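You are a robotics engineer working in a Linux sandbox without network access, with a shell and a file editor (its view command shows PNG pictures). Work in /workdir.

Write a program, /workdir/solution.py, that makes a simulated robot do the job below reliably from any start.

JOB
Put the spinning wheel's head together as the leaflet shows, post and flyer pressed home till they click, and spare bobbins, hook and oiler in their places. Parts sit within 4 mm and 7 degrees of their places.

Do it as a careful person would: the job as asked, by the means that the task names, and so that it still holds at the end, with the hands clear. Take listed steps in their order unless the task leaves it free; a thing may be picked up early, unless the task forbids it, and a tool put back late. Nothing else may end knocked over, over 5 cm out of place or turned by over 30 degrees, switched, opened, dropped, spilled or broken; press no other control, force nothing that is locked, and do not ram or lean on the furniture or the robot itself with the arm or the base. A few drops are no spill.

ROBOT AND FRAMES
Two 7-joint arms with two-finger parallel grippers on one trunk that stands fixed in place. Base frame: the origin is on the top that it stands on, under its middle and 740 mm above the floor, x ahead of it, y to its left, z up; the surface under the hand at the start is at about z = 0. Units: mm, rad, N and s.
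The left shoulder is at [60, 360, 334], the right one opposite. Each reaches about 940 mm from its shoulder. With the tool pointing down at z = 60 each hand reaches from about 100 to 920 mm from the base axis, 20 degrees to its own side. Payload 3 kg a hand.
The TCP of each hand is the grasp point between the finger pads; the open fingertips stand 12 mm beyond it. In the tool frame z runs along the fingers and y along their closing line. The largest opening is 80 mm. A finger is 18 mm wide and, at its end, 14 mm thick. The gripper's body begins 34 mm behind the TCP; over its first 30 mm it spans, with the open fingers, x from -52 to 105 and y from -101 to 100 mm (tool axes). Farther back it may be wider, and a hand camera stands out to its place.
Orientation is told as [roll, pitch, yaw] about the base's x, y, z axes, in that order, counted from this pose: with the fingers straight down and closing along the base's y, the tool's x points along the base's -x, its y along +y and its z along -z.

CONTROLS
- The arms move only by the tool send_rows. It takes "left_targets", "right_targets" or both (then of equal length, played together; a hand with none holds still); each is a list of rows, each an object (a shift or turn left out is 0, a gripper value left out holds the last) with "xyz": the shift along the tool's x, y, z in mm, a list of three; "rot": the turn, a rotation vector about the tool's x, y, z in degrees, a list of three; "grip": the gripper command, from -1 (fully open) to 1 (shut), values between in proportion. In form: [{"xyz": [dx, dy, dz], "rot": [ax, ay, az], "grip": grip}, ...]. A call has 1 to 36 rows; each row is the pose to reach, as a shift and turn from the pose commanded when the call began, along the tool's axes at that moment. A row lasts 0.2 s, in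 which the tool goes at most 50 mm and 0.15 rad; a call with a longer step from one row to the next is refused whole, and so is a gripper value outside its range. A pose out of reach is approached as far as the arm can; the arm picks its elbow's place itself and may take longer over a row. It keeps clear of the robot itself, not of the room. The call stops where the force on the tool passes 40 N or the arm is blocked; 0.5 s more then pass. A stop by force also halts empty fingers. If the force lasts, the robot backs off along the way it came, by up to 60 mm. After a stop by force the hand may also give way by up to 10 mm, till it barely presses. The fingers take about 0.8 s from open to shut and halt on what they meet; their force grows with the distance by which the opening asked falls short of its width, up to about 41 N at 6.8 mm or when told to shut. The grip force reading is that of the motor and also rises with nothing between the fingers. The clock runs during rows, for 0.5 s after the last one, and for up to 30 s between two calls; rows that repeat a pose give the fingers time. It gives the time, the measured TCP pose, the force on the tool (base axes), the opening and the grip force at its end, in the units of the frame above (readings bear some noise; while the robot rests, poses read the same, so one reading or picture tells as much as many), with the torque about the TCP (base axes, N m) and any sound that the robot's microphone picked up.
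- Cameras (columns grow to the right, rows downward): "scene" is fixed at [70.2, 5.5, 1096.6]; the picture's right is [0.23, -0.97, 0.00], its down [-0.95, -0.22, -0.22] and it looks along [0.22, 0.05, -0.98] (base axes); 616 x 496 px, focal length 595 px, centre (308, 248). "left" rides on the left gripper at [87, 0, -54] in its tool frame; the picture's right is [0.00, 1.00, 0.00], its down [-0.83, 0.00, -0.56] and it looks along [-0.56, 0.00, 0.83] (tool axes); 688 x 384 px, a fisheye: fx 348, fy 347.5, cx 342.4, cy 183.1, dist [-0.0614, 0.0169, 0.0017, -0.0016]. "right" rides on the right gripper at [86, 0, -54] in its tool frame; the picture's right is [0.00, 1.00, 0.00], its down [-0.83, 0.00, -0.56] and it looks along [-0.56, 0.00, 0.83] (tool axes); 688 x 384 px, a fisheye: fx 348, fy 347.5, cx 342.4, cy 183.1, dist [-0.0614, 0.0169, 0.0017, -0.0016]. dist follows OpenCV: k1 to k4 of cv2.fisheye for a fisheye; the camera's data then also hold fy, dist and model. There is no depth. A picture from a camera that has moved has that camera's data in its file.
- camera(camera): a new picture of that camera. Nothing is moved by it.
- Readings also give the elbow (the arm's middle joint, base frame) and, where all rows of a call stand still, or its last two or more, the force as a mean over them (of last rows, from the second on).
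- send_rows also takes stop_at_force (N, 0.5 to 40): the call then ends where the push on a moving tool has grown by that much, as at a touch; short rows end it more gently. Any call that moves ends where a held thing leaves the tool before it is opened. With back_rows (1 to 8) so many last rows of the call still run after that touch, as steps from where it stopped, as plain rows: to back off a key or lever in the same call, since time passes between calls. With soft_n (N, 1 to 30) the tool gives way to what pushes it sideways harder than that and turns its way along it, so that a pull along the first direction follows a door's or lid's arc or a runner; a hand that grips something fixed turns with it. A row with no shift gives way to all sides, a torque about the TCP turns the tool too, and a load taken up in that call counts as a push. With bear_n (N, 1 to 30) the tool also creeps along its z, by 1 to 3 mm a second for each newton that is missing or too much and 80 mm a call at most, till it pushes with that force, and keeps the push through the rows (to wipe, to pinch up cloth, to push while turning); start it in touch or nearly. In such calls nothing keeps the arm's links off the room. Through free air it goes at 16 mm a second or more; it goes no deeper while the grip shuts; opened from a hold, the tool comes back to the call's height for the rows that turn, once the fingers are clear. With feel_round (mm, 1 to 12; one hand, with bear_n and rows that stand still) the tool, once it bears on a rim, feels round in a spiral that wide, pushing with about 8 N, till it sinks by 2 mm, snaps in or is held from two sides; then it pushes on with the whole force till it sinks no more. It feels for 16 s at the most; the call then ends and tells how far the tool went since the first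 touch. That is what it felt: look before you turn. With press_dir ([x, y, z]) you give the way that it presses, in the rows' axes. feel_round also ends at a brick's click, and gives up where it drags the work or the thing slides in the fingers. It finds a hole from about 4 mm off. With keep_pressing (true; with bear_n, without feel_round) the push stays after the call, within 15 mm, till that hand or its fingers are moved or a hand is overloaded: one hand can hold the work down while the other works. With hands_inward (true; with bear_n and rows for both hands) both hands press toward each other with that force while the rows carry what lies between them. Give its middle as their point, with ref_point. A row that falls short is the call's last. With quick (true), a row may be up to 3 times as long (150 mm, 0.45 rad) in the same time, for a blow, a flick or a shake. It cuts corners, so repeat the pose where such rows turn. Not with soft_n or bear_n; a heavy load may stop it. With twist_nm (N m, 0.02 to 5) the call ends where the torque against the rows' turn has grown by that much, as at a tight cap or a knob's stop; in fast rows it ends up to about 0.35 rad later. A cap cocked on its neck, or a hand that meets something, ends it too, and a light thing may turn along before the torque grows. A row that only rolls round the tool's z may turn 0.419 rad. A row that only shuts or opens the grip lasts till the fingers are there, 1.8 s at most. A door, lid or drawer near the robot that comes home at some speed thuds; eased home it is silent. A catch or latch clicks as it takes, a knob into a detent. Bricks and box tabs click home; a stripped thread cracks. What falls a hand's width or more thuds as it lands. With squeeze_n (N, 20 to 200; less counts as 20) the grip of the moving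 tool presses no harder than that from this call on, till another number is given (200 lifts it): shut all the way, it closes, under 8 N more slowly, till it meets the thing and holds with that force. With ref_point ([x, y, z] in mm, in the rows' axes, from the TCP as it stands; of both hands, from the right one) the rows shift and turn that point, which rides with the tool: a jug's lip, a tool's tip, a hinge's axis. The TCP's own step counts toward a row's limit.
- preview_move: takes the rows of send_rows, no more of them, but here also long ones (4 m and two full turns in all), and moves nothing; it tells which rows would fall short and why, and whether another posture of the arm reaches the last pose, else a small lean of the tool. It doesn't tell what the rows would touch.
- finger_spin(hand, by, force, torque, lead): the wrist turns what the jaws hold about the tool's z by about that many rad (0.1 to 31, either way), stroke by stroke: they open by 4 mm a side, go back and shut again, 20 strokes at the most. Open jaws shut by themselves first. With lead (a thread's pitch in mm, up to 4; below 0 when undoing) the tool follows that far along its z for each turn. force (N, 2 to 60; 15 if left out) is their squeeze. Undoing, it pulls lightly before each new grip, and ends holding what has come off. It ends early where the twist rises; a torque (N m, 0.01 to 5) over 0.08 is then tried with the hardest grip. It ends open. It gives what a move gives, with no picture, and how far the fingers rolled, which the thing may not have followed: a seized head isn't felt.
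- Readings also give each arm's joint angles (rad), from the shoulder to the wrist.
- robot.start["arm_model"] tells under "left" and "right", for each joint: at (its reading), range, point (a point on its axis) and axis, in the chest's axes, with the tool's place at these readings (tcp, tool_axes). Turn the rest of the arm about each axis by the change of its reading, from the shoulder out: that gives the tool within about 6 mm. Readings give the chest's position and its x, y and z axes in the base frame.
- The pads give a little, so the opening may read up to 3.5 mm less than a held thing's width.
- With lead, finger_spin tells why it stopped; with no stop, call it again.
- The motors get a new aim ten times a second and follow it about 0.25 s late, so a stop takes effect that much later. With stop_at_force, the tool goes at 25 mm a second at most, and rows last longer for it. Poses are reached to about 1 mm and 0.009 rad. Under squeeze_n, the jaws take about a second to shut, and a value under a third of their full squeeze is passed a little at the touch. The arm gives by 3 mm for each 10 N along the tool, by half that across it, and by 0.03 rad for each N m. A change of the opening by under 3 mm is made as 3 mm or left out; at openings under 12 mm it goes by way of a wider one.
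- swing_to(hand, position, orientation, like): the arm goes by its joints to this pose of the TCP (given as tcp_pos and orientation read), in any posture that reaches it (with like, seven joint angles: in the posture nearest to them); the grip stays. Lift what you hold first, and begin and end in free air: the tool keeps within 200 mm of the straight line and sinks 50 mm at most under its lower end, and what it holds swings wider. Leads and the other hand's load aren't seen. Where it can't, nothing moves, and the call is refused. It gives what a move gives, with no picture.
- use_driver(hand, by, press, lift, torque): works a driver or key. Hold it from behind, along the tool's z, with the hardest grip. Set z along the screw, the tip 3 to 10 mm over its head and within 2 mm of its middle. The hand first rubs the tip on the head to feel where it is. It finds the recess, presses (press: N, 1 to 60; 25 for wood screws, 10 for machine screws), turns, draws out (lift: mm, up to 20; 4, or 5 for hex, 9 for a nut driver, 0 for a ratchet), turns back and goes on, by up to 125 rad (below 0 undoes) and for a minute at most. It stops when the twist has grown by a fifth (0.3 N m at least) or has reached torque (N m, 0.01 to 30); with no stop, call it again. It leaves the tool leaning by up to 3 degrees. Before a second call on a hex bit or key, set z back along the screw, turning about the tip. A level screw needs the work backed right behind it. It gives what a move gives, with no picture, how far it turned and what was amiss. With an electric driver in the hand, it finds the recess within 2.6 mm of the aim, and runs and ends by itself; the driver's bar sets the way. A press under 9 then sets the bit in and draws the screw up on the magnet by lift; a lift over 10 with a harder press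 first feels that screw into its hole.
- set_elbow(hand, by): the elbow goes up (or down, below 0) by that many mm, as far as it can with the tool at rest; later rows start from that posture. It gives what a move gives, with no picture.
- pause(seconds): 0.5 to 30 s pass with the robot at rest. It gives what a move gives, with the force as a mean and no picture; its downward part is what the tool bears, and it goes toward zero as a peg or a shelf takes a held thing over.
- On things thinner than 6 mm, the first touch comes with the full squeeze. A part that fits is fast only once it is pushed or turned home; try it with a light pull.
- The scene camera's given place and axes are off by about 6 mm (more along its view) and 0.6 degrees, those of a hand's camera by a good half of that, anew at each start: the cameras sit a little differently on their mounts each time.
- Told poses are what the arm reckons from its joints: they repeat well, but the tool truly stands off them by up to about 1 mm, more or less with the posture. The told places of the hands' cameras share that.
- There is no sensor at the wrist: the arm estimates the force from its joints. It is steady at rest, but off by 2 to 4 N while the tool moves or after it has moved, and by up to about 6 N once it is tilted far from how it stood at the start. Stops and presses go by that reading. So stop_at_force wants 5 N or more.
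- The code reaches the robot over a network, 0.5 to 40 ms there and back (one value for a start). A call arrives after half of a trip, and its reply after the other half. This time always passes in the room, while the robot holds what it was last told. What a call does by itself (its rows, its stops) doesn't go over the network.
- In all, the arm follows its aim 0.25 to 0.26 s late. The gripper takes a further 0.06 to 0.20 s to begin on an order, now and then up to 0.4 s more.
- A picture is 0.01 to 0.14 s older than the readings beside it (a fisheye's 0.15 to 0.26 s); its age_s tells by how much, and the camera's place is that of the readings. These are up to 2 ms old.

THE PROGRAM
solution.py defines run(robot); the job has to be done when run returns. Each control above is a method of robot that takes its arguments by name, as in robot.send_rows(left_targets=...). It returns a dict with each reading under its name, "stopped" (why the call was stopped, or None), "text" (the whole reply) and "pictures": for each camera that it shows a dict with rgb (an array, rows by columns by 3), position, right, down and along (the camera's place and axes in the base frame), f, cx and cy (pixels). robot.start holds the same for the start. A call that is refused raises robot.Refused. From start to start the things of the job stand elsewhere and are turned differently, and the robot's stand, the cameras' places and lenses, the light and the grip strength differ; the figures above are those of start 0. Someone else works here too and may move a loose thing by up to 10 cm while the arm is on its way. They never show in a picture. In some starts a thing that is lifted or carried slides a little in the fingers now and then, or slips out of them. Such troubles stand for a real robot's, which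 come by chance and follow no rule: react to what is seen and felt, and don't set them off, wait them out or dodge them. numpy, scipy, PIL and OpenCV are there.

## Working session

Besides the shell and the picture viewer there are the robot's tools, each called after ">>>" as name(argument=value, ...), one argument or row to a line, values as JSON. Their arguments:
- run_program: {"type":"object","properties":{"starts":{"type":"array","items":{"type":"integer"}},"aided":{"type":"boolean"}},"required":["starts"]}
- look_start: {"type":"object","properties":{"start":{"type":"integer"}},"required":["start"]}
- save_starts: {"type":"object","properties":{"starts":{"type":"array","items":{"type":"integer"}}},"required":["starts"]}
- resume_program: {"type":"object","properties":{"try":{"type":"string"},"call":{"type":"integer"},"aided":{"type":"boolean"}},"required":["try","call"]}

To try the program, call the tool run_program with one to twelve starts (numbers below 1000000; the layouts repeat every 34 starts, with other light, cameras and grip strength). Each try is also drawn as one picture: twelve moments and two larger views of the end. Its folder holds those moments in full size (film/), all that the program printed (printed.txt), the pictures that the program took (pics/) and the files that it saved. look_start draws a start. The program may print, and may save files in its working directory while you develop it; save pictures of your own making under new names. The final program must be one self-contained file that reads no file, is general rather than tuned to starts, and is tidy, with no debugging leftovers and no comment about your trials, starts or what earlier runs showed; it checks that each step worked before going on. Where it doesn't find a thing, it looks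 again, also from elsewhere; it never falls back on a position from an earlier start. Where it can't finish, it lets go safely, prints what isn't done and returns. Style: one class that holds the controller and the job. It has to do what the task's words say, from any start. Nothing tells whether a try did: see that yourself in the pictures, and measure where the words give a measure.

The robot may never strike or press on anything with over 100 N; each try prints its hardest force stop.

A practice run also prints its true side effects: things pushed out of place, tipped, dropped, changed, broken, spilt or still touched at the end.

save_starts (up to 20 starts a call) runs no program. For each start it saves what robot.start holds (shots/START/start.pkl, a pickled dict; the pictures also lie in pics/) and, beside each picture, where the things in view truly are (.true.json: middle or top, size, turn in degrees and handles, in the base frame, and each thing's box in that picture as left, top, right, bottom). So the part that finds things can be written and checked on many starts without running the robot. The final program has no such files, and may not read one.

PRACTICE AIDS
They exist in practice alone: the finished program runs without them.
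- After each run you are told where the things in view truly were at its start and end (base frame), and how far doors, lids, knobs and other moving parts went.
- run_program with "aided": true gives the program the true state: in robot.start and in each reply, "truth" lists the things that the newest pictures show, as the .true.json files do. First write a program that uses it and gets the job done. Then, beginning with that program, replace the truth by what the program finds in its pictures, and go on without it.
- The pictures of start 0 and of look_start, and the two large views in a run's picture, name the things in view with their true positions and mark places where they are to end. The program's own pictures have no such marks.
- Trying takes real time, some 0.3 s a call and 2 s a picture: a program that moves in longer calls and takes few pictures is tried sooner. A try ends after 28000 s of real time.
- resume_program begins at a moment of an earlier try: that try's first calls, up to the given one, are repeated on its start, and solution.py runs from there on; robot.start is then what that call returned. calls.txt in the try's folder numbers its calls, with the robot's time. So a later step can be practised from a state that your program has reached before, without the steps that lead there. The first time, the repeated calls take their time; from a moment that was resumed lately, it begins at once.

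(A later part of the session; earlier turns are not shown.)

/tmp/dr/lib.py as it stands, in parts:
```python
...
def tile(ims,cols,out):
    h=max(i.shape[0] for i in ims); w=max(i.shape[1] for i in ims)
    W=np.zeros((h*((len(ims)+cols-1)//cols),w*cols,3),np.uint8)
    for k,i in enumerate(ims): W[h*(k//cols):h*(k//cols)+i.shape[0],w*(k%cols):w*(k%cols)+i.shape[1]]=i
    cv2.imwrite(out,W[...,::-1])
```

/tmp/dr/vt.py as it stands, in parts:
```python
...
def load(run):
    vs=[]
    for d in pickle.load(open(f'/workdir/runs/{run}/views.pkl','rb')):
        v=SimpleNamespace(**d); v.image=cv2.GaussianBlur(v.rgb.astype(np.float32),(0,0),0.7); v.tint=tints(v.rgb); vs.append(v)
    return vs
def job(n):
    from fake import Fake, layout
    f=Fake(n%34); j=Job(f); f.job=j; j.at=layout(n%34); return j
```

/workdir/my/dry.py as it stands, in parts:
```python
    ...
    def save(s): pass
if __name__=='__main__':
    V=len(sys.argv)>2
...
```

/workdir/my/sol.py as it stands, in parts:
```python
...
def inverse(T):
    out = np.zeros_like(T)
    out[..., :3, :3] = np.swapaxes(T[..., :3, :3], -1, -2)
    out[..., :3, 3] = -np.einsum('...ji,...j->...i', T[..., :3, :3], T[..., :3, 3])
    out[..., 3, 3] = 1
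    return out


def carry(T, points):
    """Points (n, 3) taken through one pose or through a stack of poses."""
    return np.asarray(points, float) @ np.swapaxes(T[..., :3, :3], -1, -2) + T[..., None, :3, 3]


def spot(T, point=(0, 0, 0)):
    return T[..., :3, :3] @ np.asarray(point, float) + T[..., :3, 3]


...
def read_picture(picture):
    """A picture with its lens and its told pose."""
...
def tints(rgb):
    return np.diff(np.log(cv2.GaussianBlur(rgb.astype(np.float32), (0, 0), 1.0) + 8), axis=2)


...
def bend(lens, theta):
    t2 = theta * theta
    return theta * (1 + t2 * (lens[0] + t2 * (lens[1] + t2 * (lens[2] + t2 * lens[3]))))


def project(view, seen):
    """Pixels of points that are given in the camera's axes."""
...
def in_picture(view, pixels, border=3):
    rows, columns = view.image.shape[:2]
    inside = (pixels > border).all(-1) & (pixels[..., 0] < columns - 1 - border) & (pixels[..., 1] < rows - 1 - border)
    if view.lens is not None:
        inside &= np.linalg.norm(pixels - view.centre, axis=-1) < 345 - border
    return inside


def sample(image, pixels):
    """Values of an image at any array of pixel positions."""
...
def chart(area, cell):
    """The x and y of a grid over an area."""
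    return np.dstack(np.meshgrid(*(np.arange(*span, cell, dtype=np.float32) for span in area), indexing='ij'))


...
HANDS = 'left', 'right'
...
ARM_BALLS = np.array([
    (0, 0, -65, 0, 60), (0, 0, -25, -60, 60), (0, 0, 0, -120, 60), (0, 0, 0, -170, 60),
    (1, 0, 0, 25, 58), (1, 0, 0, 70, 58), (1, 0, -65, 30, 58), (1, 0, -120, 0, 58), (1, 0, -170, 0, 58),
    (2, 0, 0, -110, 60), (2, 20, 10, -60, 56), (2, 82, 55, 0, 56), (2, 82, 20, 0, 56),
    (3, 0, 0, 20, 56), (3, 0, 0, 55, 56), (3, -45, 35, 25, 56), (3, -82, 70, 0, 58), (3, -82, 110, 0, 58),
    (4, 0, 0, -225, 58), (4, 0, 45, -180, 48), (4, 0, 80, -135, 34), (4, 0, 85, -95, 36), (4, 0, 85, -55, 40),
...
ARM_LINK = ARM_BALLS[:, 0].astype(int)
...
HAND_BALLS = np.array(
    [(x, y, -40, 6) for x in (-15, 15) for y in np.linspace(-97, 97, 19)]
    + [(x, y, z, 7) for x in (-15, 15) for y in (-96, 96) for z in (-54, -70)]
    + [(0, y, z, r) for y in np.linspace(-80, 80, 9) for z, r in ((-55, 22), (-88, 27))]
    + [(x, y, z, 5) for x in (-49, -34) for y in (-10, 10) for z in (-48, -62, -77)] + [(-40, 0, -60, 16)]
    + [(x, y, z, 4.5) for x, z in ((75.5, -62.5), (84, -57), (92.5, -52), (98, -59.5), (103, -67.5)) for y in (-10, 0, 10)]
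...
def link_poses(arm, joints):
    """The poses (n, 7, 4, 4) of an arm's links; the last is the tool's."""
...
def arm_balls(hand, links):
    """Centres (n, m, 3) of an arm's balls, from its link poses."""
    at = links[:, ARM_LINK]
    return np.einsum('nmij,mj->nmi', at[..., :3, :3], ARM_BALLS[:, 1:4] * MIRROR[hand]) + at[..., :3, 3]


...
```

```bash
cd /workdir; ls runs | tail -30; cat my/sv.py my/vt.py my/hv.py
```

```text
022_start77
022_start78
022_start81
022_start83
022_start85
022_start90
022_start94
022_start98
023_start77
024_start73
025_start0
025_start34
026_start0
026_start34
027_start109
027_start117
027_start123
027_start130
028_start105
028_start107
028_start111
028_start114
028_start115
028_start116
028_start118
028_start120
028_start121
028_start124
028_start127
028_start157
"""sv.py run idx,idx [cols] : views with model overlays as believed at the time"""
from vt import *
run=sys.argv[1]; vs=load(run); idx=[int(i) for i in sys.argv[2].split(',')] if len(sys.argv)>2 else range(len(vs))
j=job(int(run.split('start')[1])); ims=[]
print([(i,v.camera[0],v.tag,round(v.clock)) for i,v in enumerate(vs)] if len(vs)<30 else len(vs))
for i in [i for i in idx if i<len(vs)]:
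    v=vs[i]; j.at=dict(v.at); j.mount=v.mount
    im=np.clip(v.rgb*1.35,0,255).astype(np.uint8).copy()
    if len(sys.argv)<5:
        P=dict(j.at); P.update({l:v.tools[h]@g for h,(w,l,g) in v.holds.items() if l})
        for n,T in P.items():
            if 'board' in n or n=='leaflet': continue
            l=j.traced(v,j.eye(v),MODELS[n],T,pack(j.bodies(v,[n])),4)
            for p in l.pixels.round().astype(int): im[p[1],p[0]]=(0,255,255)
    im=np.ascontiguousarray(im[::-1,::-1] if v.lens is not None else im); cv2.putText(im,'%d %s'%(i,v.camera),(5,15),0,.5,(255,255,255),1); ims.append(im)
tile(ims,int(sys.argv[3]) if len(sys.argv)>3 else 2,'v.png')
"""offline vision test helpers"""
import sys; sys.path.insert(0,'/workdir/my')
from sol import *
import sol, pickle, time
from lib import tile, rmat
np.set_printoptions(precision=3,suppress=True,linewidth=200)
def view_of(l):
    v=read_picture(l['pic']); v.camera=l['hand']; st=l['st']; v.tools={}
    for h in HANDS:
        T=shift(*st[h+'_tcp_pos']); T[:3,:3]=rmat(st[h+'_orientation']); v.tools[h]=T
    if v.camera in HANDS: v.tools[v.camera]=v.told@inverse(CAMERA_MOUNT)
    v.widths={h:st[h+'_gripper_width'] for h in HANDS}; v.rgb=l['pic']['rgb']
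    return v
def item(name,T,sigma=(5,5,0,0,0,.05),hand=None,only=None,model=None,axes=None):
    return SimpleNamespace(name=name,model=model or MODELS[name],pose=T,hand=hand,only=only,sigma=np.array(sigma,float),axes=shift(*T[:3,3]) if axes is None else axes)
def overlay(job,views,idx,scale=2,crop=None,pad=15,only=None):
    ims=[]
    for v in idx:
        im=cv2.resize(np.clip(views[v].rgb*1.25,0,255).astype(np.uint8),None,fx=scale,fy=scale,interpolation=cv2.INTER_CUBIC); allp=[]
        for vv,i,line,miss,clear,slope in job.dbg:
            if vv!=v or (only is not None and i not in only): continue
            allp.append(line.pixels)
            for p,m,c in list(zip(line.pixels,miss,clear))[::2]:
                q=((p+.5)*scale).astype(int)
                im[q[1]-(scale>2):q[1]+1,q[0]-(scale>2):q[0]+1]=(0,255,0) if abs(m)<1 and c>.3 else (0,200,255)
        if crop and allp:
            p=np.vstack(allp); a=np.maximum(p.min(0)-pad,0)*scale; b=(p.max(0)+pad)*scale
            im=im[int(a[1]):int(b[1]),int(a[0]):int(b[0])]
        ims.append(im[::-1,::-1] if views[v].lens is not None else im)
    return ims
def chains(job,i):
    acc={}
    for vv,ii,line,miss,clear,slope in job.dbg:
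        if ii!=i: continue
        mm=miss/np.linalg.norm(slope,axis=1)
        for r in np.unique(line.run):
            k=(line.run==r)&(clear>.4)&(line.weight>.9)
            if k.sum()>5: acc.setdefault(tuple(np.round(line.points[line.run==r][:,2].mean(keepdims=True)).astype(int))+(int(r),),[]).append(np.median(mm[k]))
    print({(int(k[0]),k[1]):'%.2f(%d)'%(np.median(v),len(v)) for k,v in sorted(acc.items())})
def load(run):
    vs=[]
    for d in pickle.load(open(f'/workdir/runs/{run}/views.pkl','rb')):
        v=SimpleNamespace(**d); v.image=cv2.GaussianBlur(v.rgb.astype(np.float32),(0,0),0.7); v.tint=tints(v.rgb); vs.append(v)
    return vs
def job(n):
    from fake import Fake, layout
    f=Fake(n%34); j=Job(f); f.job=j; j.at=layout(n%34); return j
"""hv.py run:idx,... : crops round the held part with outline by the grip noted in the next view (or same)"""
from vt import *
ims=[]
for a in sys.argv[1].split(','):
    run,i=a.split(':'); i=int(i); vs=load(run); v=vs[i]; j=job(int(run.split('start')[1])); j.at=dict(v.at); j.mount=v.mount
    for h,(w,l,g) in v.holds.items():
        if l:
            T=v.tools[h]@g; L=j.traced(v,j.eye(v),MODELS[l],T,pack(j.bodies(v,[l])),4); s=4
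            im=cv2.resize(np.clip(v.rgb*1.4,0,255).astype(np.uint8),None,fx=s,fy=s,interpolation=cv2.INTER_CUBIC)
            for p in ((L.pixels+.5)*s).astype(int): im[p[1]-1:p[1]+1,p[0]-1:p[0]+1]=(0,255,0)
            lo=np.maximum(L.pixels.min(0)-25,0)*s; hi=(L.pixels.max(0)+25)*s
            ims.append(np.ascontiguousarray(im[int(lo[1]):int(hi[1]),int(lo[0]):int(hi[0])][::-1,::-1]))
tile(ims,len(ims),'v.png')
```

```bash
cd /workdir/runs; ls 028_start115 028_start115/film | head -40; grep -v -E "refit|  fit |in_place|SEE_TO| PUT|took|let go" 028_start115/log.txt | cut -c1-230 | head -150
```

```text
028_start115:
calls.txt
film
film.png
log.txt
pics
printed.txt
solution.py
views.pkl

028_start115/film:
00_0s.png
01_26s.png
02_87s.png
03_189s.png
04_259s.png
05_331s.png
06_463s.png
07_592s.png
08_778s.png
09_976s.png
10_1339s.png
11_1474s.png
   30 #17 v7  find base 8 0.50  (254.9 -109.8 0.0) err(-1.1 -1.8 0.0) tilt 0 dyaw 0.6 0.37 2s
   30 #17 v7  find spindle board 8 0.43  (254.2 238.3 -0.0)  0.20 0.14 0.13 6s
   30 #17 v7  find bobbin board 8 0.33  (325.8 -424.4 0.0) err(-0.2 -0.4 0.0) tilt 0 dyaw 0.4  9s
   30 #17 v7  find post 8 0.44  (393.0 -70.3 18.0) err(-0.1 0.2 0.0) tilt 90 0.34 0.32 0.26 22s
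   30 #17 v7  find knob 8 0.40  (417.3 104.1 18.0) err(-0.7 0.1 0.0) tilt 0 0.19 0.19 0.18 12s
   30 #17 v7  find oiler 8 0.34  (515.8 209.5 0.0) err(-0.2 -0.5 0.0) tilt 0 0.13 11s
   88 #34 v13  LOCATE post
   88 #34 v13   find post 14 0.42  (393.3 -70.2 18.0) err(0.2 0.3 -0.0) tilt 90 0.35 0.33 0.29 29s
  119 #36 v14   find post 1 0.64  (393.5 -70.4 18.0) err(0.3 0.1 -0.0) tilt 90 0.56 0.26 0.23 5s
  119 #36 v14  LOCATE knob
  119 #36 v14   find knob 14 0.34  (419.7 104.2 18.0) err(1.7 0.2 0.0) tilt 0 0.19 0.17 0.16 17s
  148 #39 v15   find knob 1 0.58  (419.0 103.9 18.0) err(1.0 -0.1 0.0) tilt 0 0.51 0.25 0.24 1s
  148 #39 v15  LOCATE oiler
  148 #39 v15   find oiler 14 0.33  (516.6 209.2 -0.0) err(0.6 -0.8 -0.0) tilt 0 0.15 0.14 16s
  168 #42 v16   find oiler 1 0.52  (516.3 210.0 -0.0) err(0.3 0.0 -0.0) tilt 0 0.46 0s
  168 #42 v16   MAKE_WAY post
  168 #42 v16    DETOUR post
  168 #42 v16    TAKE post right hold 67 True (-8.2 0.0 103.8) (0.9 0.0 -0.4) 40 None
  205 #54 v17    LOCATE post
  208 #57 v18     find post 1 0.47  (401.9 -123.7 18.0) err(-1.7 -2.2 -0.0) tilt 90 0.35 0.25 0.21 10s
  221 #59 v19     find post 1 0.55  (403.6 -121.7 18.0) err(-0.4 -0.2 -0.0) tilt 90 0.17 0.16 0.16 3s
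  221 #59 v19   >>> Setback with the post: the fingers did not close on the post.
  221 #59 v19   MAKE_WAY post
  221 #59 v19    DETOUR post
  221 #59 v19    TAKE post left hold 69 True (9.0 0.0 100.0) (-1.0 0.0 -0.0) 40 None
  262 #71 v20    SET_DOWN left (199.5 -72.4 48.0)
  270 #75 v20        ! stopped in row 8 (left hand): the force on the tool changed by as much as was asked; the commanded pose now lies on the row's line, as far along as th  F (-1.6 -0.4 1.1) (0.0 1.0 -0.3)
  272 #78 v21   TAKE post left hold 17 False (5.2 0.0 65.0) (-0.9 0.0 -0.5) 40 0.0
  294 #87 v22    OBSERVE
  304 #94 v24    aim post True W grip (-0.5 0.2 0.3 -0.1 -0.2 0.2) sup 0.56 n 750 base 0 (0.9 -0.4 0.0) sup 0.74 n 178 err(0.7 0.2 -0.3) tilt 0 err(0.5 0.1 0.0) tilt 0 dyaw 0.3
  314 #96 v24       ! stopped in row 5 (left hand): the force on the tool changed by as much as was asked; the commanded pose now lies on the row's line, as far along as th  F (-5.0 -0.1 -2.7) (-1.1 0.8 2.0)
  314 #97 v24    enter 1 False F (-3.5 -0.6 -0.9)
  314 #99 v26    aim post True W grip (-0.1 0.2 0.4 -0.1 0.2 0.1) sup 0.56 n 707 base 0 (-0.2 -0.0 -0.1) sup 0.70 n 171 err(0.9 -0.1 -0.1) tilt 0 err(0.3 0.1 -0.1) tilt 0 dyaw 0.3
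  323 #101 v26       ! stopped in row 5 (left hand): the force on the tool changed by as much as was asked; the commanded pose now lies on the row's line, as far along as th  F (-3.2 -0.1 -3.4) (-1.2 1.0 2.1)
  324 #102 v26    enter 1 False F (-4.9 -0.3 -3.2)
  324 #104 v28    aim post True W grip (-0.2 0.0 -0.2 -0.1 -0.2 0.0) sup 0.57 n 711 base 0 (-0.0 -0.0 0.0) sup 0.75 n 173 err(0.5 -0.6 -0.1) tilt 0 err(0.3 0.1 -0.0) tilt 0 dyaw 0.4
  332 #106 v28       ! stopped in row 5 (left hand): the force on the tool changed by as much as was asked; the commanded pose now lies on the row's line, as far along as th  F (-5.7 -0.3 -1.1) (-1.6 1.0 2.0)
  336 #109 v28       ! stopped in row 5 (left hand): the force on the tool changed by as much as was asked; the commanded pose now lies on the row's line, as far along as th  F (-3.9 0.0 -2.8) (-1.1 0.9 1.8)
  339 #112 v28       ! stopped in row 5 (left hand): the force on the tool changed by as much as was asked; the commanded pose now lies on the row's line, as far along as th  F (-7.2 -1.1 -3.4) (-1.0 1.0 2.0)
  342 #115 v28       ! stopped in row 4 (left hand): the force on the tool changed by as much as was asked; the commanded pose now lies on the row's line, as far along as th  F (-2.9 0.4 -3.7) (-1.2 1.0 1.9)
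  346 #118 v28    enter 6 True F (-3.6 0.5 -3.0)
  348 #119 v28       ! stopped in row 6 (left hand): the force on the tool changed by as much as was asked; the commanded pose now lies on the row's line, as far along as th  F (-3.6 -0.2 -0.7) (-1.4 1.2 2.3)
  348 #119 v28    PRESS_HOME left (-0.0 -0.0 -1.0)
  353 #124 v28        ! None snap F (-5.4 6.8 9.8) (-1.3 1.0 1.8)
  357 #129 v29   TAKE spindle right hold 16 False (0.0 0.0 75.0) (-1.0 0.0 -0.0) 8 94
  366 #133 v29      ! stopped (left hand): the arm was blocked; the commanded pose is now the measured one  F (-0.9 0.8 -4.0) (1.1 -0.2 2.2)
  366 #133 v29   >>> Setback with the spindle: the left arm was stopped on its way.
  366 #133 v29   TAKE spindle right hold 16 False (0.0 0.0 75.0) (-1.0 0.0 -0.0) 8 94
  370 #134 v29      ! stopped (left hand): the arm was blocked (hand on something outside); the commanded pose is now the measured one  F (-2.9 1.4 -3.6) (1.3 -0.1 2.3)
  370 #134 v29   >>> Setback with the spindle: the left arm was stopped on its way.
  370 #134 v29   LAY_ASIDE left
  370 #134 v29   LAY_ASIDE right
  370 #134 v29   TAKE spindle right hold 8 False (0.0 0.0 45.0) (-1.0 0.0 -0.0) 8 64
  373 #135 v29      ! stopped (left hand): the arm was blocked (hand on something outside); the commanded pose is now the measured one  F (-2.2 -0.6 -0.2) (1.1 0.4 1.4)
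  373 #135 v29   >>> Setback with the spindle: the left arm was stopped on its way.
  373 #135 v29   TAKE spindle right hold 16 False (0.0 0.0 75.0) (-1.0 0.0 -0.0) 8 94
  378 #136 v29      ! stopped (left hand): the arm was blocked; the commanded pose is now the measured one  F (-2.2 -1.5 -0.5) (1.9 0.9 1.1)
  378 #136 v29   >>> Setback with the spindle: the left arm was stopped on its way.
  378 #136 v29   TAKE spindle right hold 16 False (0.0 0.0 75.0) (-1.0 0.0 -0.0) 8 94
  383 #137 v29      ! stopped (left hand): the force on the tool passed its limit at 40 N (the readings are from after the stop); the commanded pose is now the measured one  F (0.4 1.2 -1.3) (2.3 -0.2 2.1)
  383 #137 v29   >>> Setback with the spindle: the left arm was stopped on its way.
  383 #137 v29   LAY_ASIDE left
  383 #137 v29   LAY_ASIDE right
  383 #137 v29   TAKE spindle right hold 16 False (0.0 0.0 75.0) (-1.0 0.0 -0.0) 8 94
  406 #150 v30    OBSERVE
  415 #156 v32    aim spindle True W grip (1.6 0.7 0.3 -0.0 0.1 0.2) sup 0.67 n 937 base 0 (-0.9 -0.7 0.3) sup 0.49 n 333 err(0.0 -0.5 1.5) tilt 90 err(-0.8 -1.1 0.1) tilt 0 dyaw 0.2
  421 #160 v34    enter 1 True F (2.2 1.4 1.3)
  428 #164 v35   BACK_SPINDLE
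  455 #173 v35   TAKE washer right hold 4 False (18.5 0.0 0.0) (-1.0 -0.0 -0.0) 5 35
  476 #182 v36    BACK_SPINDLE
  476 #183 v37    aim washer True  grip (0.4 0.5 -0.7 -0.1 0.1 0.3) sup 0.91 n 188 base 0 (1.7 1.2 0.0) sup 0.54 n 273 err(-0.7 0.5 -0.2) tilt 90 err(-0.5 1.0 -0.1) tilt 0 dyaw 0.6
  482 #186 v38    enter 1 True F (1.3 3.3 3.4)
  488 #190 v39   TAKE empty bobbin right hold 18 False (25.0 0.0 39.0) (-1.0 -0.0 -0.0) 7.2 0.0
  514 #203 v40    REFUSED right [1.312, 0.784, -2.417, 2.901, -2.171, -0.532, -1.902] [0.992, 0.044, -1.741, 2.527, -1.466, 0.139, -1.461] [-0.024, -0.469, -1.19, 2.051, -0.471, 1.389, -0.827] [411. 437. 462. 487. 506. 502. 499.] 
  517 #206 v40    REFUSED right [0.946, 0.08, -1.696, 2.531, -1.424, 0.108, -1.485] [0.673, -0.696, -1.066, 2.152, -0.761, 0.811, -1.019] [-0.024, -0.469, -1.19, 2.051, -0.469, 1.388, -0.827] [496. 493. 491. 488. 486. 483. 481.] [
  526 #210 v40    BACK_SPINDLE
  542 #219 v42    aim empty bobbin True  grip (0.4 0.5 2.4 -0.1 0.2 0.6) sup 0.69 n 884 base 0 (0.3 -0.6 -1.0) sup 0.67 n 294 err(-0.8 -0.6 0.6) tilt 90 err(-0.3 -1.3 -0.9) tilt 0 dyaw 0.1
  550 #223 v44    enter 1 True F (2.5 1.8 3.9)
  561 #228 v45   MAKE_WAY flyer
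  561 #228 v45    DETOUR flyer
  561 #228 v45    TAKE flyer left hold 35 False (7.0 38.2 -25.0) (-1.0 0.0 0.0) 10.5 None
  647 #242 v46   >>> Setback with the flyer: the fingers did not close on the flyer.
  647 #242 v46   MAKE_WAY flyer
  647 #242 v46    DETOUR flyer
  647 #242 v46    TAKE flyer left hold 35 False (7.0 38.2 -25.0) (-1.0 0.0 0.0) 10.5 None
  672 #249 v47   >>> Setback with the flyer: the fingers did not close on the flyer.
  672 #249 v47   LAY_ASIDE left
  672 #249 v47   LAY_ASIDE right
  672 #249 v47   MAKE_WAY flyer
  672 #249 v47    DETOUR flyer
  672 #249 v47    TAKE flyer left hold 35 False (7.0 38.2 -25.0) (-1.0 0.0 0.0) 10.5 None
  698 #251 v48    LOCATE bobbin board
  703 #253 v49     find bobbin board 1 0.43  (326.7 -424.6 0.3) err(0.7 -0.6 0.3) tilt 0 dyaw -0.1 0.38 0.13 2s
  711 #255 v49        ! stopped (left hand): the force on the tool passed its limit at 40 N (the readings are from after the stop); the commanded pose is now the measured one  F (-4.0 0.6 0.9) (1.9 2.2 2.1)
  711 #255 v49    LOCATE flyer
  717 #258 v50     find flyer 1 0.44 raised (356.3 -408.7 38.6) err(-0.2 -0.7 1.2) tilt 90 0.36 0.13 2s
  729 #263 v51     find flyer 1 0.46 raised (356.9 -407.1 39.0) err(0.3 0.9 1.3) tilt 90 0.31 0.16 1s
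  738 #266 v52     find flyer 2 0.38 raised (356.8 -407.9 38.4) err(0.3 0.1 0.5) tilt 90 0.19 0.12 1s
  738 #266 v52   >>> Setback with the flyer: the flyer had moved.
  738 #266 v52   MAKE_WAY flyer
  738 #266 v52    DETOUR flyer
  738 #266 v52    TAKE flyer left hold 35 False (7.0 38.2 -25.0) (-1.0 0.0 0.0) 10.5 None
  770 #273 v53    LOCATE flyer
  788 #280 v54     find flyer 1 0.39 raised (357.4 -408.3 37.2) err(-1.7 -0.3 -0.4) tilt 90 0.23 0.15 2s
  803 #284 v54        ! stopped (left hand): the force on the tool passed its limit at 59 N (the readings are from after the stop); the commanded pose is now the measured one  F (-3.4 0.8 0.7) (1.2 1.8 1.7)
  809 #287 v55     find flyer 1 0.47 raised (358.9 -407.9 38.0) err(-0.4 0.1 -0.2) tilt 90 0.42 0.13 1s
  809 #287 v55   >>> Setback with the flyer: the fingers did not close on the flyer.
  809 #287 v55   MAKE_WAY flyer
  809 #287 v55    DETOUR flyer
  809 #287 v55    TAKE flyer right hold 35 False (7.0 38.2 -25.0) (-1.0 0.0 0.0) 10.5 None
  850 #298 v56    LOCATE flyer
  858 #302 v57     find flyer 1 0.51 raised (359.7 -408.4 38.1) err(-0.4 0.6 0.7) tilt 90 0.37 0.17 2s
  871 #307 v58     find flyer 1 0.52 raised (360.6 -409.0 38.7) err(0.4 -0.1 1.3) tilt 90 0.28 0.20 0.17 1s
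  881 #310 v59     find flyer 2 0.43 raised (360.5 -409.0 38.3) err(0.4 0.0 0.5) tilt 90 0.36 0.14 2s
  881 #310 v59   >>> Setback with the flyer: the fingers did not close on the flyer.
  881 #310 v59   LAY_ASIDE left
  881 #310 v59   LAY_ASIDE right
  881 #310 v59   MAKE_WAY flyer
  881 #310 v59    DETOUR flyer
  881 #310 v59    TAKE flyer left hold 35 False (7.0 38.2 -25.0) (-1.0 0.0 0.0) 10.5 None
  923 #317 v60    LOCATE flyer
  936 #324 v61     find flyer 1 0.50 raised (361.9 -409.2 36.8) err(0.0 0.4 0.7) tilt 102 0.47 0.18 0.15 3s
  945 #326 v62     find flyer 1 0.49 raised (361.3 -410.3 35.6) err(-0.7 -0.7 -0.2) tilt 102 0.44 0.18 1s
  956 #330 v62        ! stopped (left hand): the force on the tool passed its limit at 69 N (the readings are from after the stop); the commanded pose is now the measured one  F (-8.3 4.8 -0.1) (0.7 2.2 0.9)
  956 #330 v62     find flyer 1 0.49 raised (361.2 -410.3 35.4) err(-0.7 -0.8 -0.4) tilt 102 0.43 0.19 1s
  956 #330 v62   >>> Setback with the flyer: the fingers did not close on the flyer.
  956 #330 v62   MAKE_WAY flyer
  956 #330 v62    DETOUR flyer
  956 #330 v62    TAKE flyer right hold 34 False (-7.0 38.2 -25.0) (1.0 0.0 0.0) 10.5 None
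  989 #339 v63    LOCATE flyer
  992 #341 v64     find flyer 1 0.46 raised (360.7 -410.8 35.9) err(-0.4 -0.4 0.6) tilt 102 0.41 0.18 2s
  998 #343 v65     find flyer 1 0.51 raised (360.2 -410.7 37.9) err(-0.9 -0.1 2.0) tilt 102 0.43 0.25 1s
 1008 #347 v65        ! stopped (left hand): the force on the tool passed its limit at 40 N (the readings are from after the stop); the commanded pose is now the measured one  F (-2.5 -1.0 0.2) (1.5 1.1 0.8)
 1008 #347 v65     find flyer 1 0.50 raised (360.3 -410.6 37.9) err(-0.8 -0.1 2.1) tilt 102 0.43 0.24 1s
 1008 #347 v65   >>> Setback with the flyer: the fingers did not close on the flyer.
 1008 #347 v65   MAKE_WAY flyer
 1008 #347 v65    DETOUR flyer
 1008 #347 v65    TAKE flyer right hold 34 False (-7.0 38.2 -25.0) (1.0 0.0 0.0) 10.5 None
 1044 #355 v66    SET_DOWN right (479.8 324.3 8.5)
 1058 #361 v66        ! stopped in row 8 (right hand): the force on the tool changed by as much as was asked; the commanded pose now lies on the row's line, as far along as t  F (-3.0 -0.3 0.8) (0.9 -0.5 1.2)
 1061 #364 v67   TAKE flyer left hold 15 False (-3.9 0.0 32.3) (1.0 0.0 0.2) 16 0.0
 1090 #375 v68      ! stopped in row 2 (left hand): the force on the tool changed by as much as was asked; the commanded pose now lies on the row's line, as far along as th  F (-2.8 -1.3 2.6) (1.6 1.3 1.8)
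 1106 #383 v68    OBSERVE
 1110 #387 v70    aim flyer True W grip (0.3 0.2 -0.2 -1.4 0.4 -0.3) sup 0.52 n 2192 base 0 (2.2 0.4 0.2) sup 0.58 n 117 err(0.3 -1.5 0.5) tilt 90 err(0.6 -0.8 0.0) tilt 0 dyaw 0.1
 1110 #387 v70    BACK_SPINDLE
 1130 #395 v72    aim flyer True  grip (0.0 -0.1 0.1 -0.2 -0.0 -0.0) sup 0.49 n 1886 base 0 (-0.8 -0.1 0.0) sup 0.67 n 161 err(0.1 -1.7 1.3) tilt 89 err(-1.0 -0.6 0.1) tilt 0 dyaw 0.7
 1140 #399 v74    enter 1 True F (-2.0 -0.5 -1.5)
 1142 #400 v74    PRESS_HOME left (-0.1 1.0 0.0) right
 1149 #406 v74        ! None snap F (1.2 -14.6 -1.7) (-1.5 15.2 5.4)
 1156 #412 v75   TAKE knob left hold 0 False (0.0 0.0 16.0) (0.0 0.0 -1.0) 22 0.0
```

```bash
cd /workdir/runs/028_start115; sed -n '124,140p;250,256p;278,285p;326,331p;342,348p' calls.txt | cut -c1-420; cat printed.txt | tail -30 | cut -c1-400; ls pics | head
```

```text
124 352.6 s send_rows
125 353.6 s send_rows
126 354.5 s send_rows
127 355.6 s send_rows
128 356.7 s send_rows
129 356.7 s camera
130 360.3 s send_rows
131 362.1 s swing_to
132 364.5 s swing_to
133 366.4 s swing_to
134 369.5 s swing_to
135 373.2 s swing_to
136 378.1 s swing_to
137 382.9 s swing_to
138 388.3 s swing_to
139 390.2 s swing_to
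140 392.9 s swing_to
250 703.0 s swing_to
251 703.2 s camera
252 709.9 s swing_to
253 711.4 s swing_to
254 714.2 s swing_to
255 716.9 s swing_to
256 717.1 s camera
278 788.3 s camera
279 795.5 s swing_to
280 800.1 s swing_to
281 802.0 s swing_to
282 803.4 s swing_to
283 806.6 s swing_to
284 808.6 s swing_to
285 808.8 s camera
326 951.8 s swing_to
327 953.9 s swing_to
328 955.6 s swing_to
329 976.2 s swing_to
330 979.0 s swing_to
331 981.2 s swing_to
342 1002.7 s swing_to
343 1004.6 s swing_to
344 1007.1 s swing_to
345 1008.5 s swing_to
346 1032.0 s swing_to
347 1034.8 s swing_to
348 1037.0 s swing_to
221 Setback with the post: the fingers did not close on the post.
366 Setback with the spindle: the left arm was stopped on its way.
370 Setback with the spindle: the left arm was stopped on its way.
373 Setback with the spindle: the left arm was stopped on its way.
378 Setback with the spindle: the left arm was stopped on its way.
383 Setback with the spindle: the left arm was stopped on its way.
647 Setback with the flyer: the fingers did not close on the flyer.
672 Setback with the flyer: the fingers did not close on the flyer.
738 Setback with the flyer: the flyer had moved.
809 Setback with the flyer: the fingers did not close on the flyer.
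881 Setback with the flyer: the fingers did not close on the flyer.
956 Setback with the flyer: the fingers did not close on the flyer.
1008 Setback with the flyer: the fingers did not close on the flyer.
1386 Setback with the hook: the right arm was stopped on its way.
1390 Setback with the hook: the right arm was stopped on its way.
1392 Setback with the hook: the right arm was stopped on its way.
1396 Setback with the hook: the right arm was stopped on its way.
1400 Setback with the hook: the right arm was stopped on its way.
1468 The head is put together.
SCORE ['spin (-1.0 -0.1 -2.0)', 'wash (1.4 0.3 -2.0)', 'empt (1.7 -0.2 -3.0)', 'flye (-0.7 -0.1 -3.0)'] base moved 2 t 1474
real 4291 cpu 620 {'swing_to': (251, 1075), 'camera': (100, 217), 'send_rows': (219, 883)}
000_left.json
000_left.png
000_right.json
000_right.png
000_scene.json
000_scene.png
005_left.json
005_left.png
008_left.json
008_left.png
```

View /workdir/runs/028_start115/film.png

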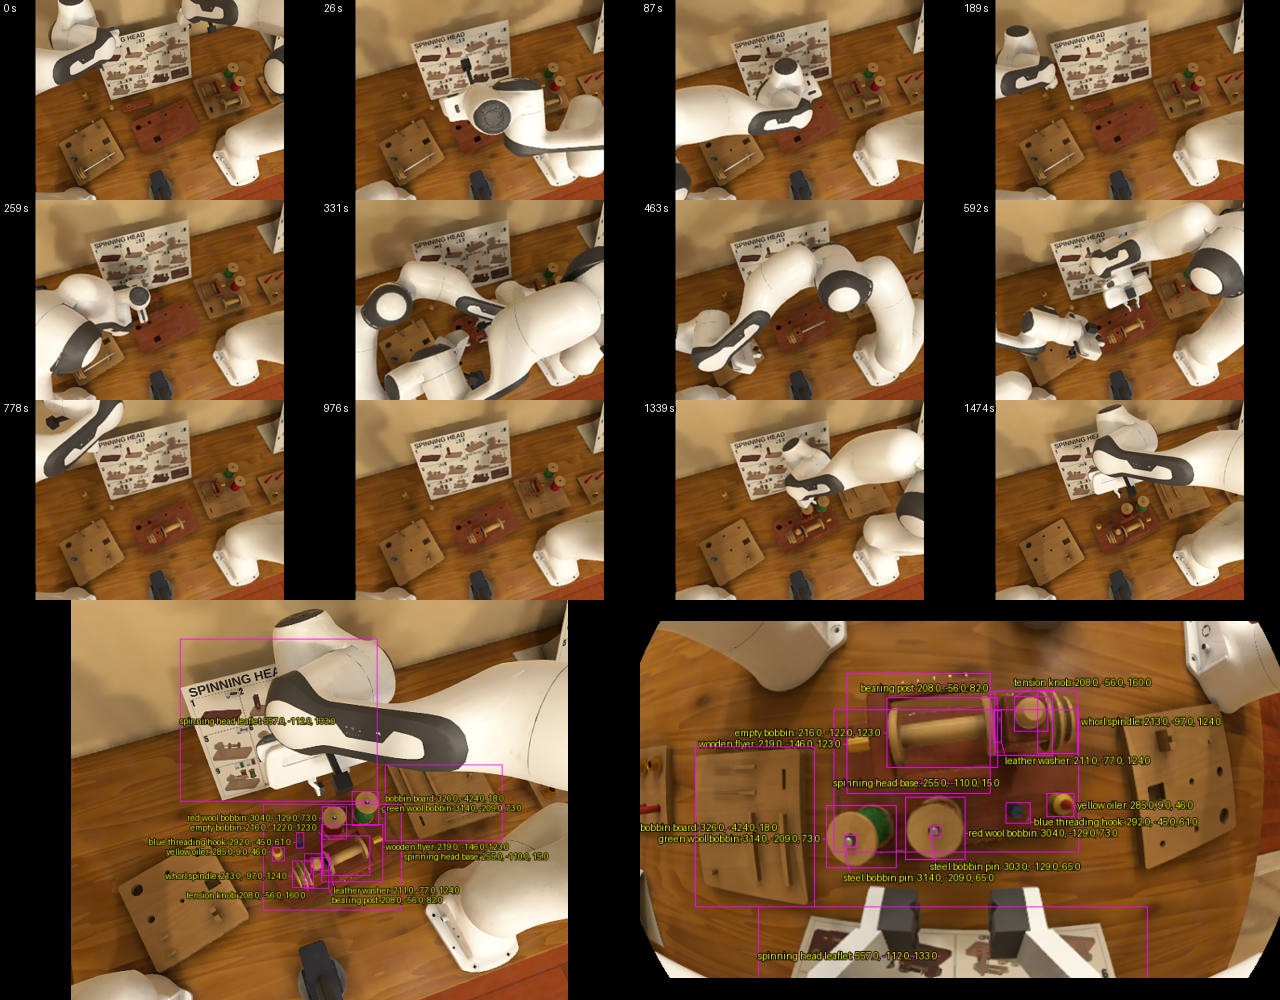

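```bash
cd /workdir; cat > solution.py <<'E'
def run(robot):
    s=robot.start
    print({k:v for k,v in s.items() if k not in('pictures','truth','arm_model')})
    for c in ('scene','left','right'): robot.camera(camera=c)
E
cd my; python3 - <<'E'
from vt import *
vs=load('028_start115')
for i in (28,29,30,49,50,54,55,62,63,65):
    v=vs[i]; print(i,v.camera,round(v.clock),{h:spot(v.tools[h]).round() for h in HANDS})
print(spot(vs[7].told),vs[7].camera)
print([(spot(s.pose).round(),s.half.round()) for s in vs[29].keep_out])
E
```

```text
28 right 324 {'left': array([210., -59., 123.]), 'right': array([131.,  25., 251.])}
29 left 357 {'left': array([ 214., -101.,  119.]), 'right': array([132.,  25., 251.])}
30 right 395 {'left': array([139., 852., 387.]), 'right': array([191., 209., 101.])}
49 left 703 {'left': array([ 309., -370.,  237.]), 'right': array([ 138., -851.,  387.])}
50 right 717 {'left': array([667., 111., 560.]), 'right': array([ 400., -359.,  234.])}
54 right 788 {'left': array([138., 852., 387.]), 'right': array([ 466., -439.,  215.])}
55 right 809 {'left': array([628., 402., 552.]), 'right': array([ 404., -382.,  147.])}
62 right 945 {'left': array([140., 852., 387.]), 'right': array([ 391., -363.,  156.])}
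63 right 981 {'left': array([668., 290., 562.]), 'right': array([ 401., -401.,  100.])}
65 right 998 {'left': array([668., 290., 562.]), 'right': array([ 388., -392.,  158.])}
[  23.1   16.9 1027.5] scene
[(array([ 521., -895.,  127.]), array([ 15., 110., 150.])), (array([ 560., -895.,   35.]), array([ 80., 110.,  35.])), (array([ 575., -895.,   95.]), array([ 35., 110.,  95.])), (array([ 536., -110.,  127.]), array([ 15., 225., 150.])), (array([ 575., -110.,   35.]), array([ 80., 225.,  35.])), (array([ 590., -110.,   95.]), array([ 35., 225.,  95.])), (array([ 275., -840.,   52.]), array([195.,  90.,  52.])), (array([ 700., -810.,   52.]), array([225.,  55.,  52.])), (array([710., -25.,  52.]), array([450.,  45.,  52.]))]
```

>>> resume_program(
  try="028_start115",
  call=133,
  aided=true,
)

```text
start 115: the program ran to its end; ended at 366 s after 3 calls; force stops 0; side effects: none; picture: runs/029_start115/film.png
truly, at the start (base frame, mm): spinning head base middle [256.0, -108.0, 15.0], turned -83.0 degrees; whorl spindle middle [188.0, 222.0, 47.0], turned 2.0 degrees; leather washer middle [259.0, -339.0, 25.0], turned -180.0 degrees; empty bobbin middle [261.0, -437.0, 46.0], turned -180.0 degrees; tension knob middle [418.0, 104.0, 20.0], turned -63.0 degrees; blue threading hook middle [237.0, 313.0, 61.0], turned -76.0 degrees; yellow oiler middle [516.0, 210.0, 40.0], turned 17.0 degrees; steel bobbin pin middle [347.0, 186.0, 65.0], turned -76.0 degrees; red wool bobbin middle [329.0, -494.0, 63.0], turned -90.0 degrees; steel bobbin pin middle [328.0, 258.0, 65.0], turned -76.0 degrees; green wool bobbin middle [404.0, -494.0, 63.0], turned -90.0 degrees; bearing post middle [394.0, -18.0, 18.0], turned -91.0 degrees; wooden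 flyer middle [354.0, -387.0, 38.0], turned 87.0 degrees; spinning head leaflet middle [557.0, -112.0, 133.0], turned -91.0 degrees; bobbin board middle [326.0, -424.0, 18.0], turned -90.0 degrees; spindle parts board middle [253.0, 240.0, 25.0], turned -76.0 degrees
truly, at the end (base frame, mm): spinning head base middle [256.0, -108.0, 15.0], turned -83.0 degrees; whorl spindle middle [188.0, 222.0, 47.0], turned 2.0 degrees; leather washer middle [259.0, -339.0, 25.0], turned -180.0 degrees; empty bobbin middle [261.0, -437.0, 46.0], turned -180.0 degrees; tension knob middle [418.0, 104.0, 20.0], turned -63.0 degrees; blue threading hook middle [237.0, 313.0, 61.0], turned -76.0 degrees; yellow oiler middle [516.0, 210.0, 40.0], turned 17.0 degrees; steel bobbin pin middle [347.0, 186.0, 65.0], turned -76.0 degrees; red wool bobbin middle [329.0, -494.0, 63.0], turned -90.0 degrees; steel bobbin pin middle [328.0, 258.0, 65.0], turned -76.0 degrees; green wool bobbin middle [404.0, -494.0, 63.0], turned -90.0 degrees; bearing post middle [208.0, -54.0, 82.0], turned -83.0 degrees; wooden flyer middle [354.0, -387.0, 38.0], turned 87.0 degrees; spindle parts board middle [253.0, 240.0, 25.0], turned -76.0 degrees; spinning head leaflet middle [557.0, -112.0, 133.0], turned -91.0 degrees
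{'stopped': 'stopped (left hand): the arm was blocked; the commanded pose is now the measured one', 'text': 'clock: 366.4\nleft_tcp_pos: [537.5, 212.5, 359.1]\nleft_orientation: [0.667, 0.177, 0.658]\nleft_wrist_force: [-0.9, 0.8, -4.0]\nleft_ft_torque: [0.14, 0.19, -0.02]\nleft_gripper_width: 47.8\nleft_grip_force: 0.0\nleft_joint angles: [0.209, 0.272, 0.204, 1.627, -0.236, 1.911, 1.021]\nleft_elbow: [216.1, 310.1, 617.0]\nright_tcp_pos: [131.3, 25.1, 251.4]\nright_orientation: [-0.653, 0.26, 0.619]\nright_wrist_force: [1.1, -0.2, 2.2]\nright_ft_torque: [0.05, 0.16, 0.06]\nright_gripper_width: 22.3\nright_grip_force: 0.0\nright_joint angles: [0.799, 0.056, 0.712, 2.22, -0.253, 1.55, 0.909]\nright_elbow: [77.2, -265.1, 645.9]\nthe left wrist leant on something, up to 81 N\nchest position: [0.0, 0.2, 334.2]\nchest axes: [[1.0, 0.0001, 0.0002], [-0.0001, 1.0, 0.0], [-0.0002, 0.0, 1.0]]\nstops so far: 1\nstopped (left hand): the arm was blocked; the commanded pose is now the measured one', 'clock': 366.4, 'left_tcp_pos': [537.5, 212.5, 359.1], 'left_orientation': [0.667, 0.177, 0.658], 'left_wrist_force': [-0.9, 0.8, -4.0], 'left_ft_torque': [0.14, 0.19, -0.02], 'left_gripper_width': 47.8, 'left_grip_force': 0.0, 'left_joint angles': [0.209, 0.272, 0.204, 1.627, -0.236, 1.911, 1.021], 'left_elbow': [216.1, 310.1, 617.0], 'right_tcp_pos': [131.3, 25.1, 251.4], 'right_orientation': [-0.653, 0.26, 0.619], 'right_wrist_force': [1.1, -0.2, 2.2], 'right_ft_torque': [0.05, 0.16, 0.06], 'right_gripper_width': 22.3, 'right_grip_force': 0.0, 'right_joint angles': [0.799, 0.056, 0.712, 2.22, -0.253, 1.55, 0.909], 'right_elbow': [77.2, -265.1, 645.9], 'the left wrist leant on something, up to 81 N': '', 'chest position': [0.0, 0.2, 334.2], 'chest axes': [[1.0, 0.0001, 0.0002], [-0.0001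, 1.0, 0.0], [-0.0002, 0.0, 1.0]], 'stops so far': 1, 'stopped (left hand)': 'the arm was blocked; the commanded pose is now the measured one'}
```

```bash
cd /workdir/my; ls ../runs/029_start115/pics; python3 - <<'E'
from vt import *
j=job(115); a=j.arms['left']
q=np.array([0.209, 0.272, 0.204, 1.627, -0.236, 1.911, 1.021]); L=link_poses(a,q); c=arm_balls('left',L)[0]
for p,r,l in zip(c,ARM_BALLS[:,4],ARM_LINK):
    if l>3: print(l,p.round(),r,round(p[0]+r))
h=carry(L[0,6],HAND_BALLS[:,:3]); print((h[:,0]+HAND_BALLS[:,3]).max())
import glob
from PIL import Image
fs=sorted(glob.glob('../runs/029_start115/pics/*.png'))[-3:]; print(fs)
tile([np.array(Image.open(f).convert('RGB')) for f in fs],2,'v.png')
E
```

```text
157_scene.json
157_scene.png
158_left.json
158_left.png
159_right.json
159_right.png
4 [379. 241. 644.] 58.0 437
4 [397. 184. 623.] 48.0 445
4 [420. 136. 602.] 34.0 454
4 [453. 116. 589.] 36.0 489
4 [487. 101. 576.] 40.0 527
4 [539.  88. 561.] 54.0 593
4 [553. 114. 566.] 54.0 607
5 [574. 154. 573.] 52.0 626
5 [612. 137. 553.] 52.0 664
5 [656. 116. 547.] 48.0 704
5 [634. 134. 512.] 48.0 682
6 [616. 149. 483.] 47.0 663
6 [604. 159. 464.] 47.0 651
6 [585. 110. 441.] 24.0 609
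6 [554. 165. 490.] 24.0 578
6 [648. 158. 427.] 24.0 672
6 [616. 213. 476.] 24.0 640
639.7580522997879
['../runs/029_start115/pics/157_scene.png', '../runs/029_start115/pics/158_left.png', '../runs/029_start115/pics/159_right.png']
```

View /workdir/my/v.png

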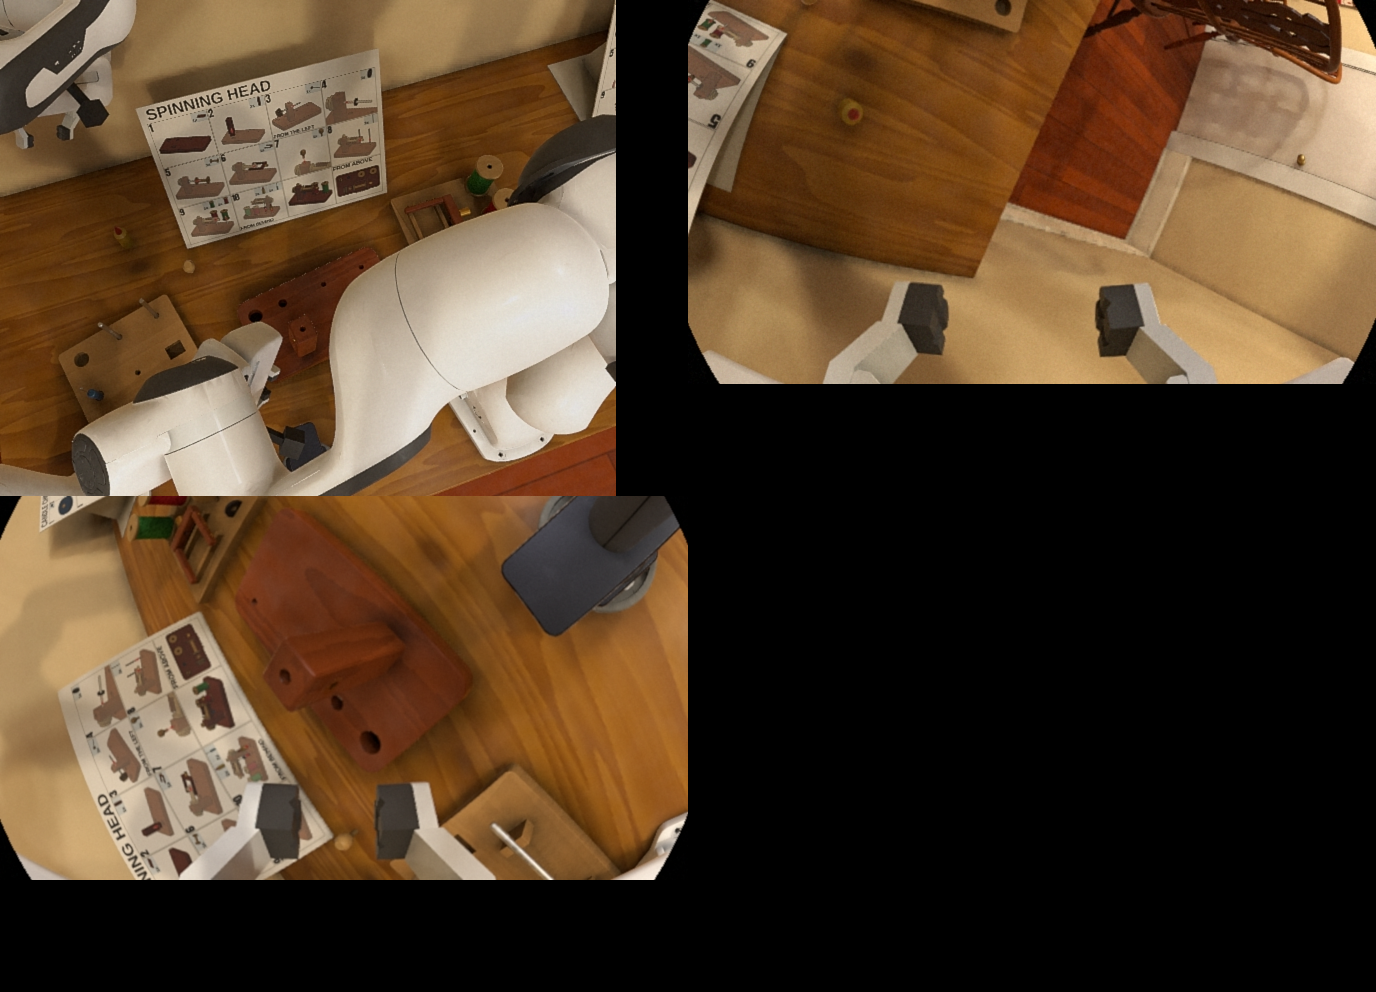

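```bash
cd /workdir/my; export OMP_NUM_THREADS=1 OPENBLAS_NUM_THREADS=1; cat > w1.py <<'E'
from vt import *
import json, glob
from PIL import Image
def pic(f):
    d=json.load(open(f[:-4]+'.json')); d['rgb']=np.array(Image.open(f).convert('RGB')); v=read_picture(d); v.tint=tints(v.rgb); return v
def back(v,px,z):
    p=(np.array(px,float)-v.centre)/v.focal; r=np.linalg.norm(p)
    if v.lens is not None:
        th=np.linspace(0,1.4,2000); t=np.interp(r,bend(v.lens,th),th); d=np.r_[p/r*np.sin(t),np.cos(t)]
    else: d=np.r_[p,1]
    d=v.told[:3,:3]@d; return spot(v.told)+d*(z-v.told[2,3])/d[2]
if __name__=='__main__':
    v=pic('../runs/029_start115/pics/158_left.png')
    print('table corner',back(v,(287,277),0),back(v,(10,218),0),back(v,(400,5),0),'room corner',back(v,(440,238),-740),back(v,(322,222),-740),back(v,(520,40),-740))
    ims=[]
    for n in range(34):
        v=pic(f'../shots/{n}/pics/000_scene.png')
        g=chart(((400,900),(-1000,1000)),5); P=np.dstack([g,np.zeros(g.shape[:2])])
        px=project(v,carry(inverse(v.told),P.reshape(-1,3))).reshape(g.shape)
        im=sample(v.rgb,px)*in_picture(v,px)[...,None]; im=np.ascontiguousarray(im[::-1,::-1].astype(np.uint8))
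        for x in (650,700,750,800): im[int((895-x)/5),::4]=(0,255,255)
        cv2.putText(im,str(n),(5,15),0,.5,(255,255,255),1); ims.append(im)
    tile(ims,4,'v.png')
E
python3 w1.py
```

```text
table corner [693.658 488.137  -0.   ] [700.526  48.105   0.   ] [196.602 477.817   0.   ] room corner [ 656.031 2213.44  -740.   ] [ 748.801 1173.451 -740.   ] [-1029.075  2340.696  -740.   ]
```

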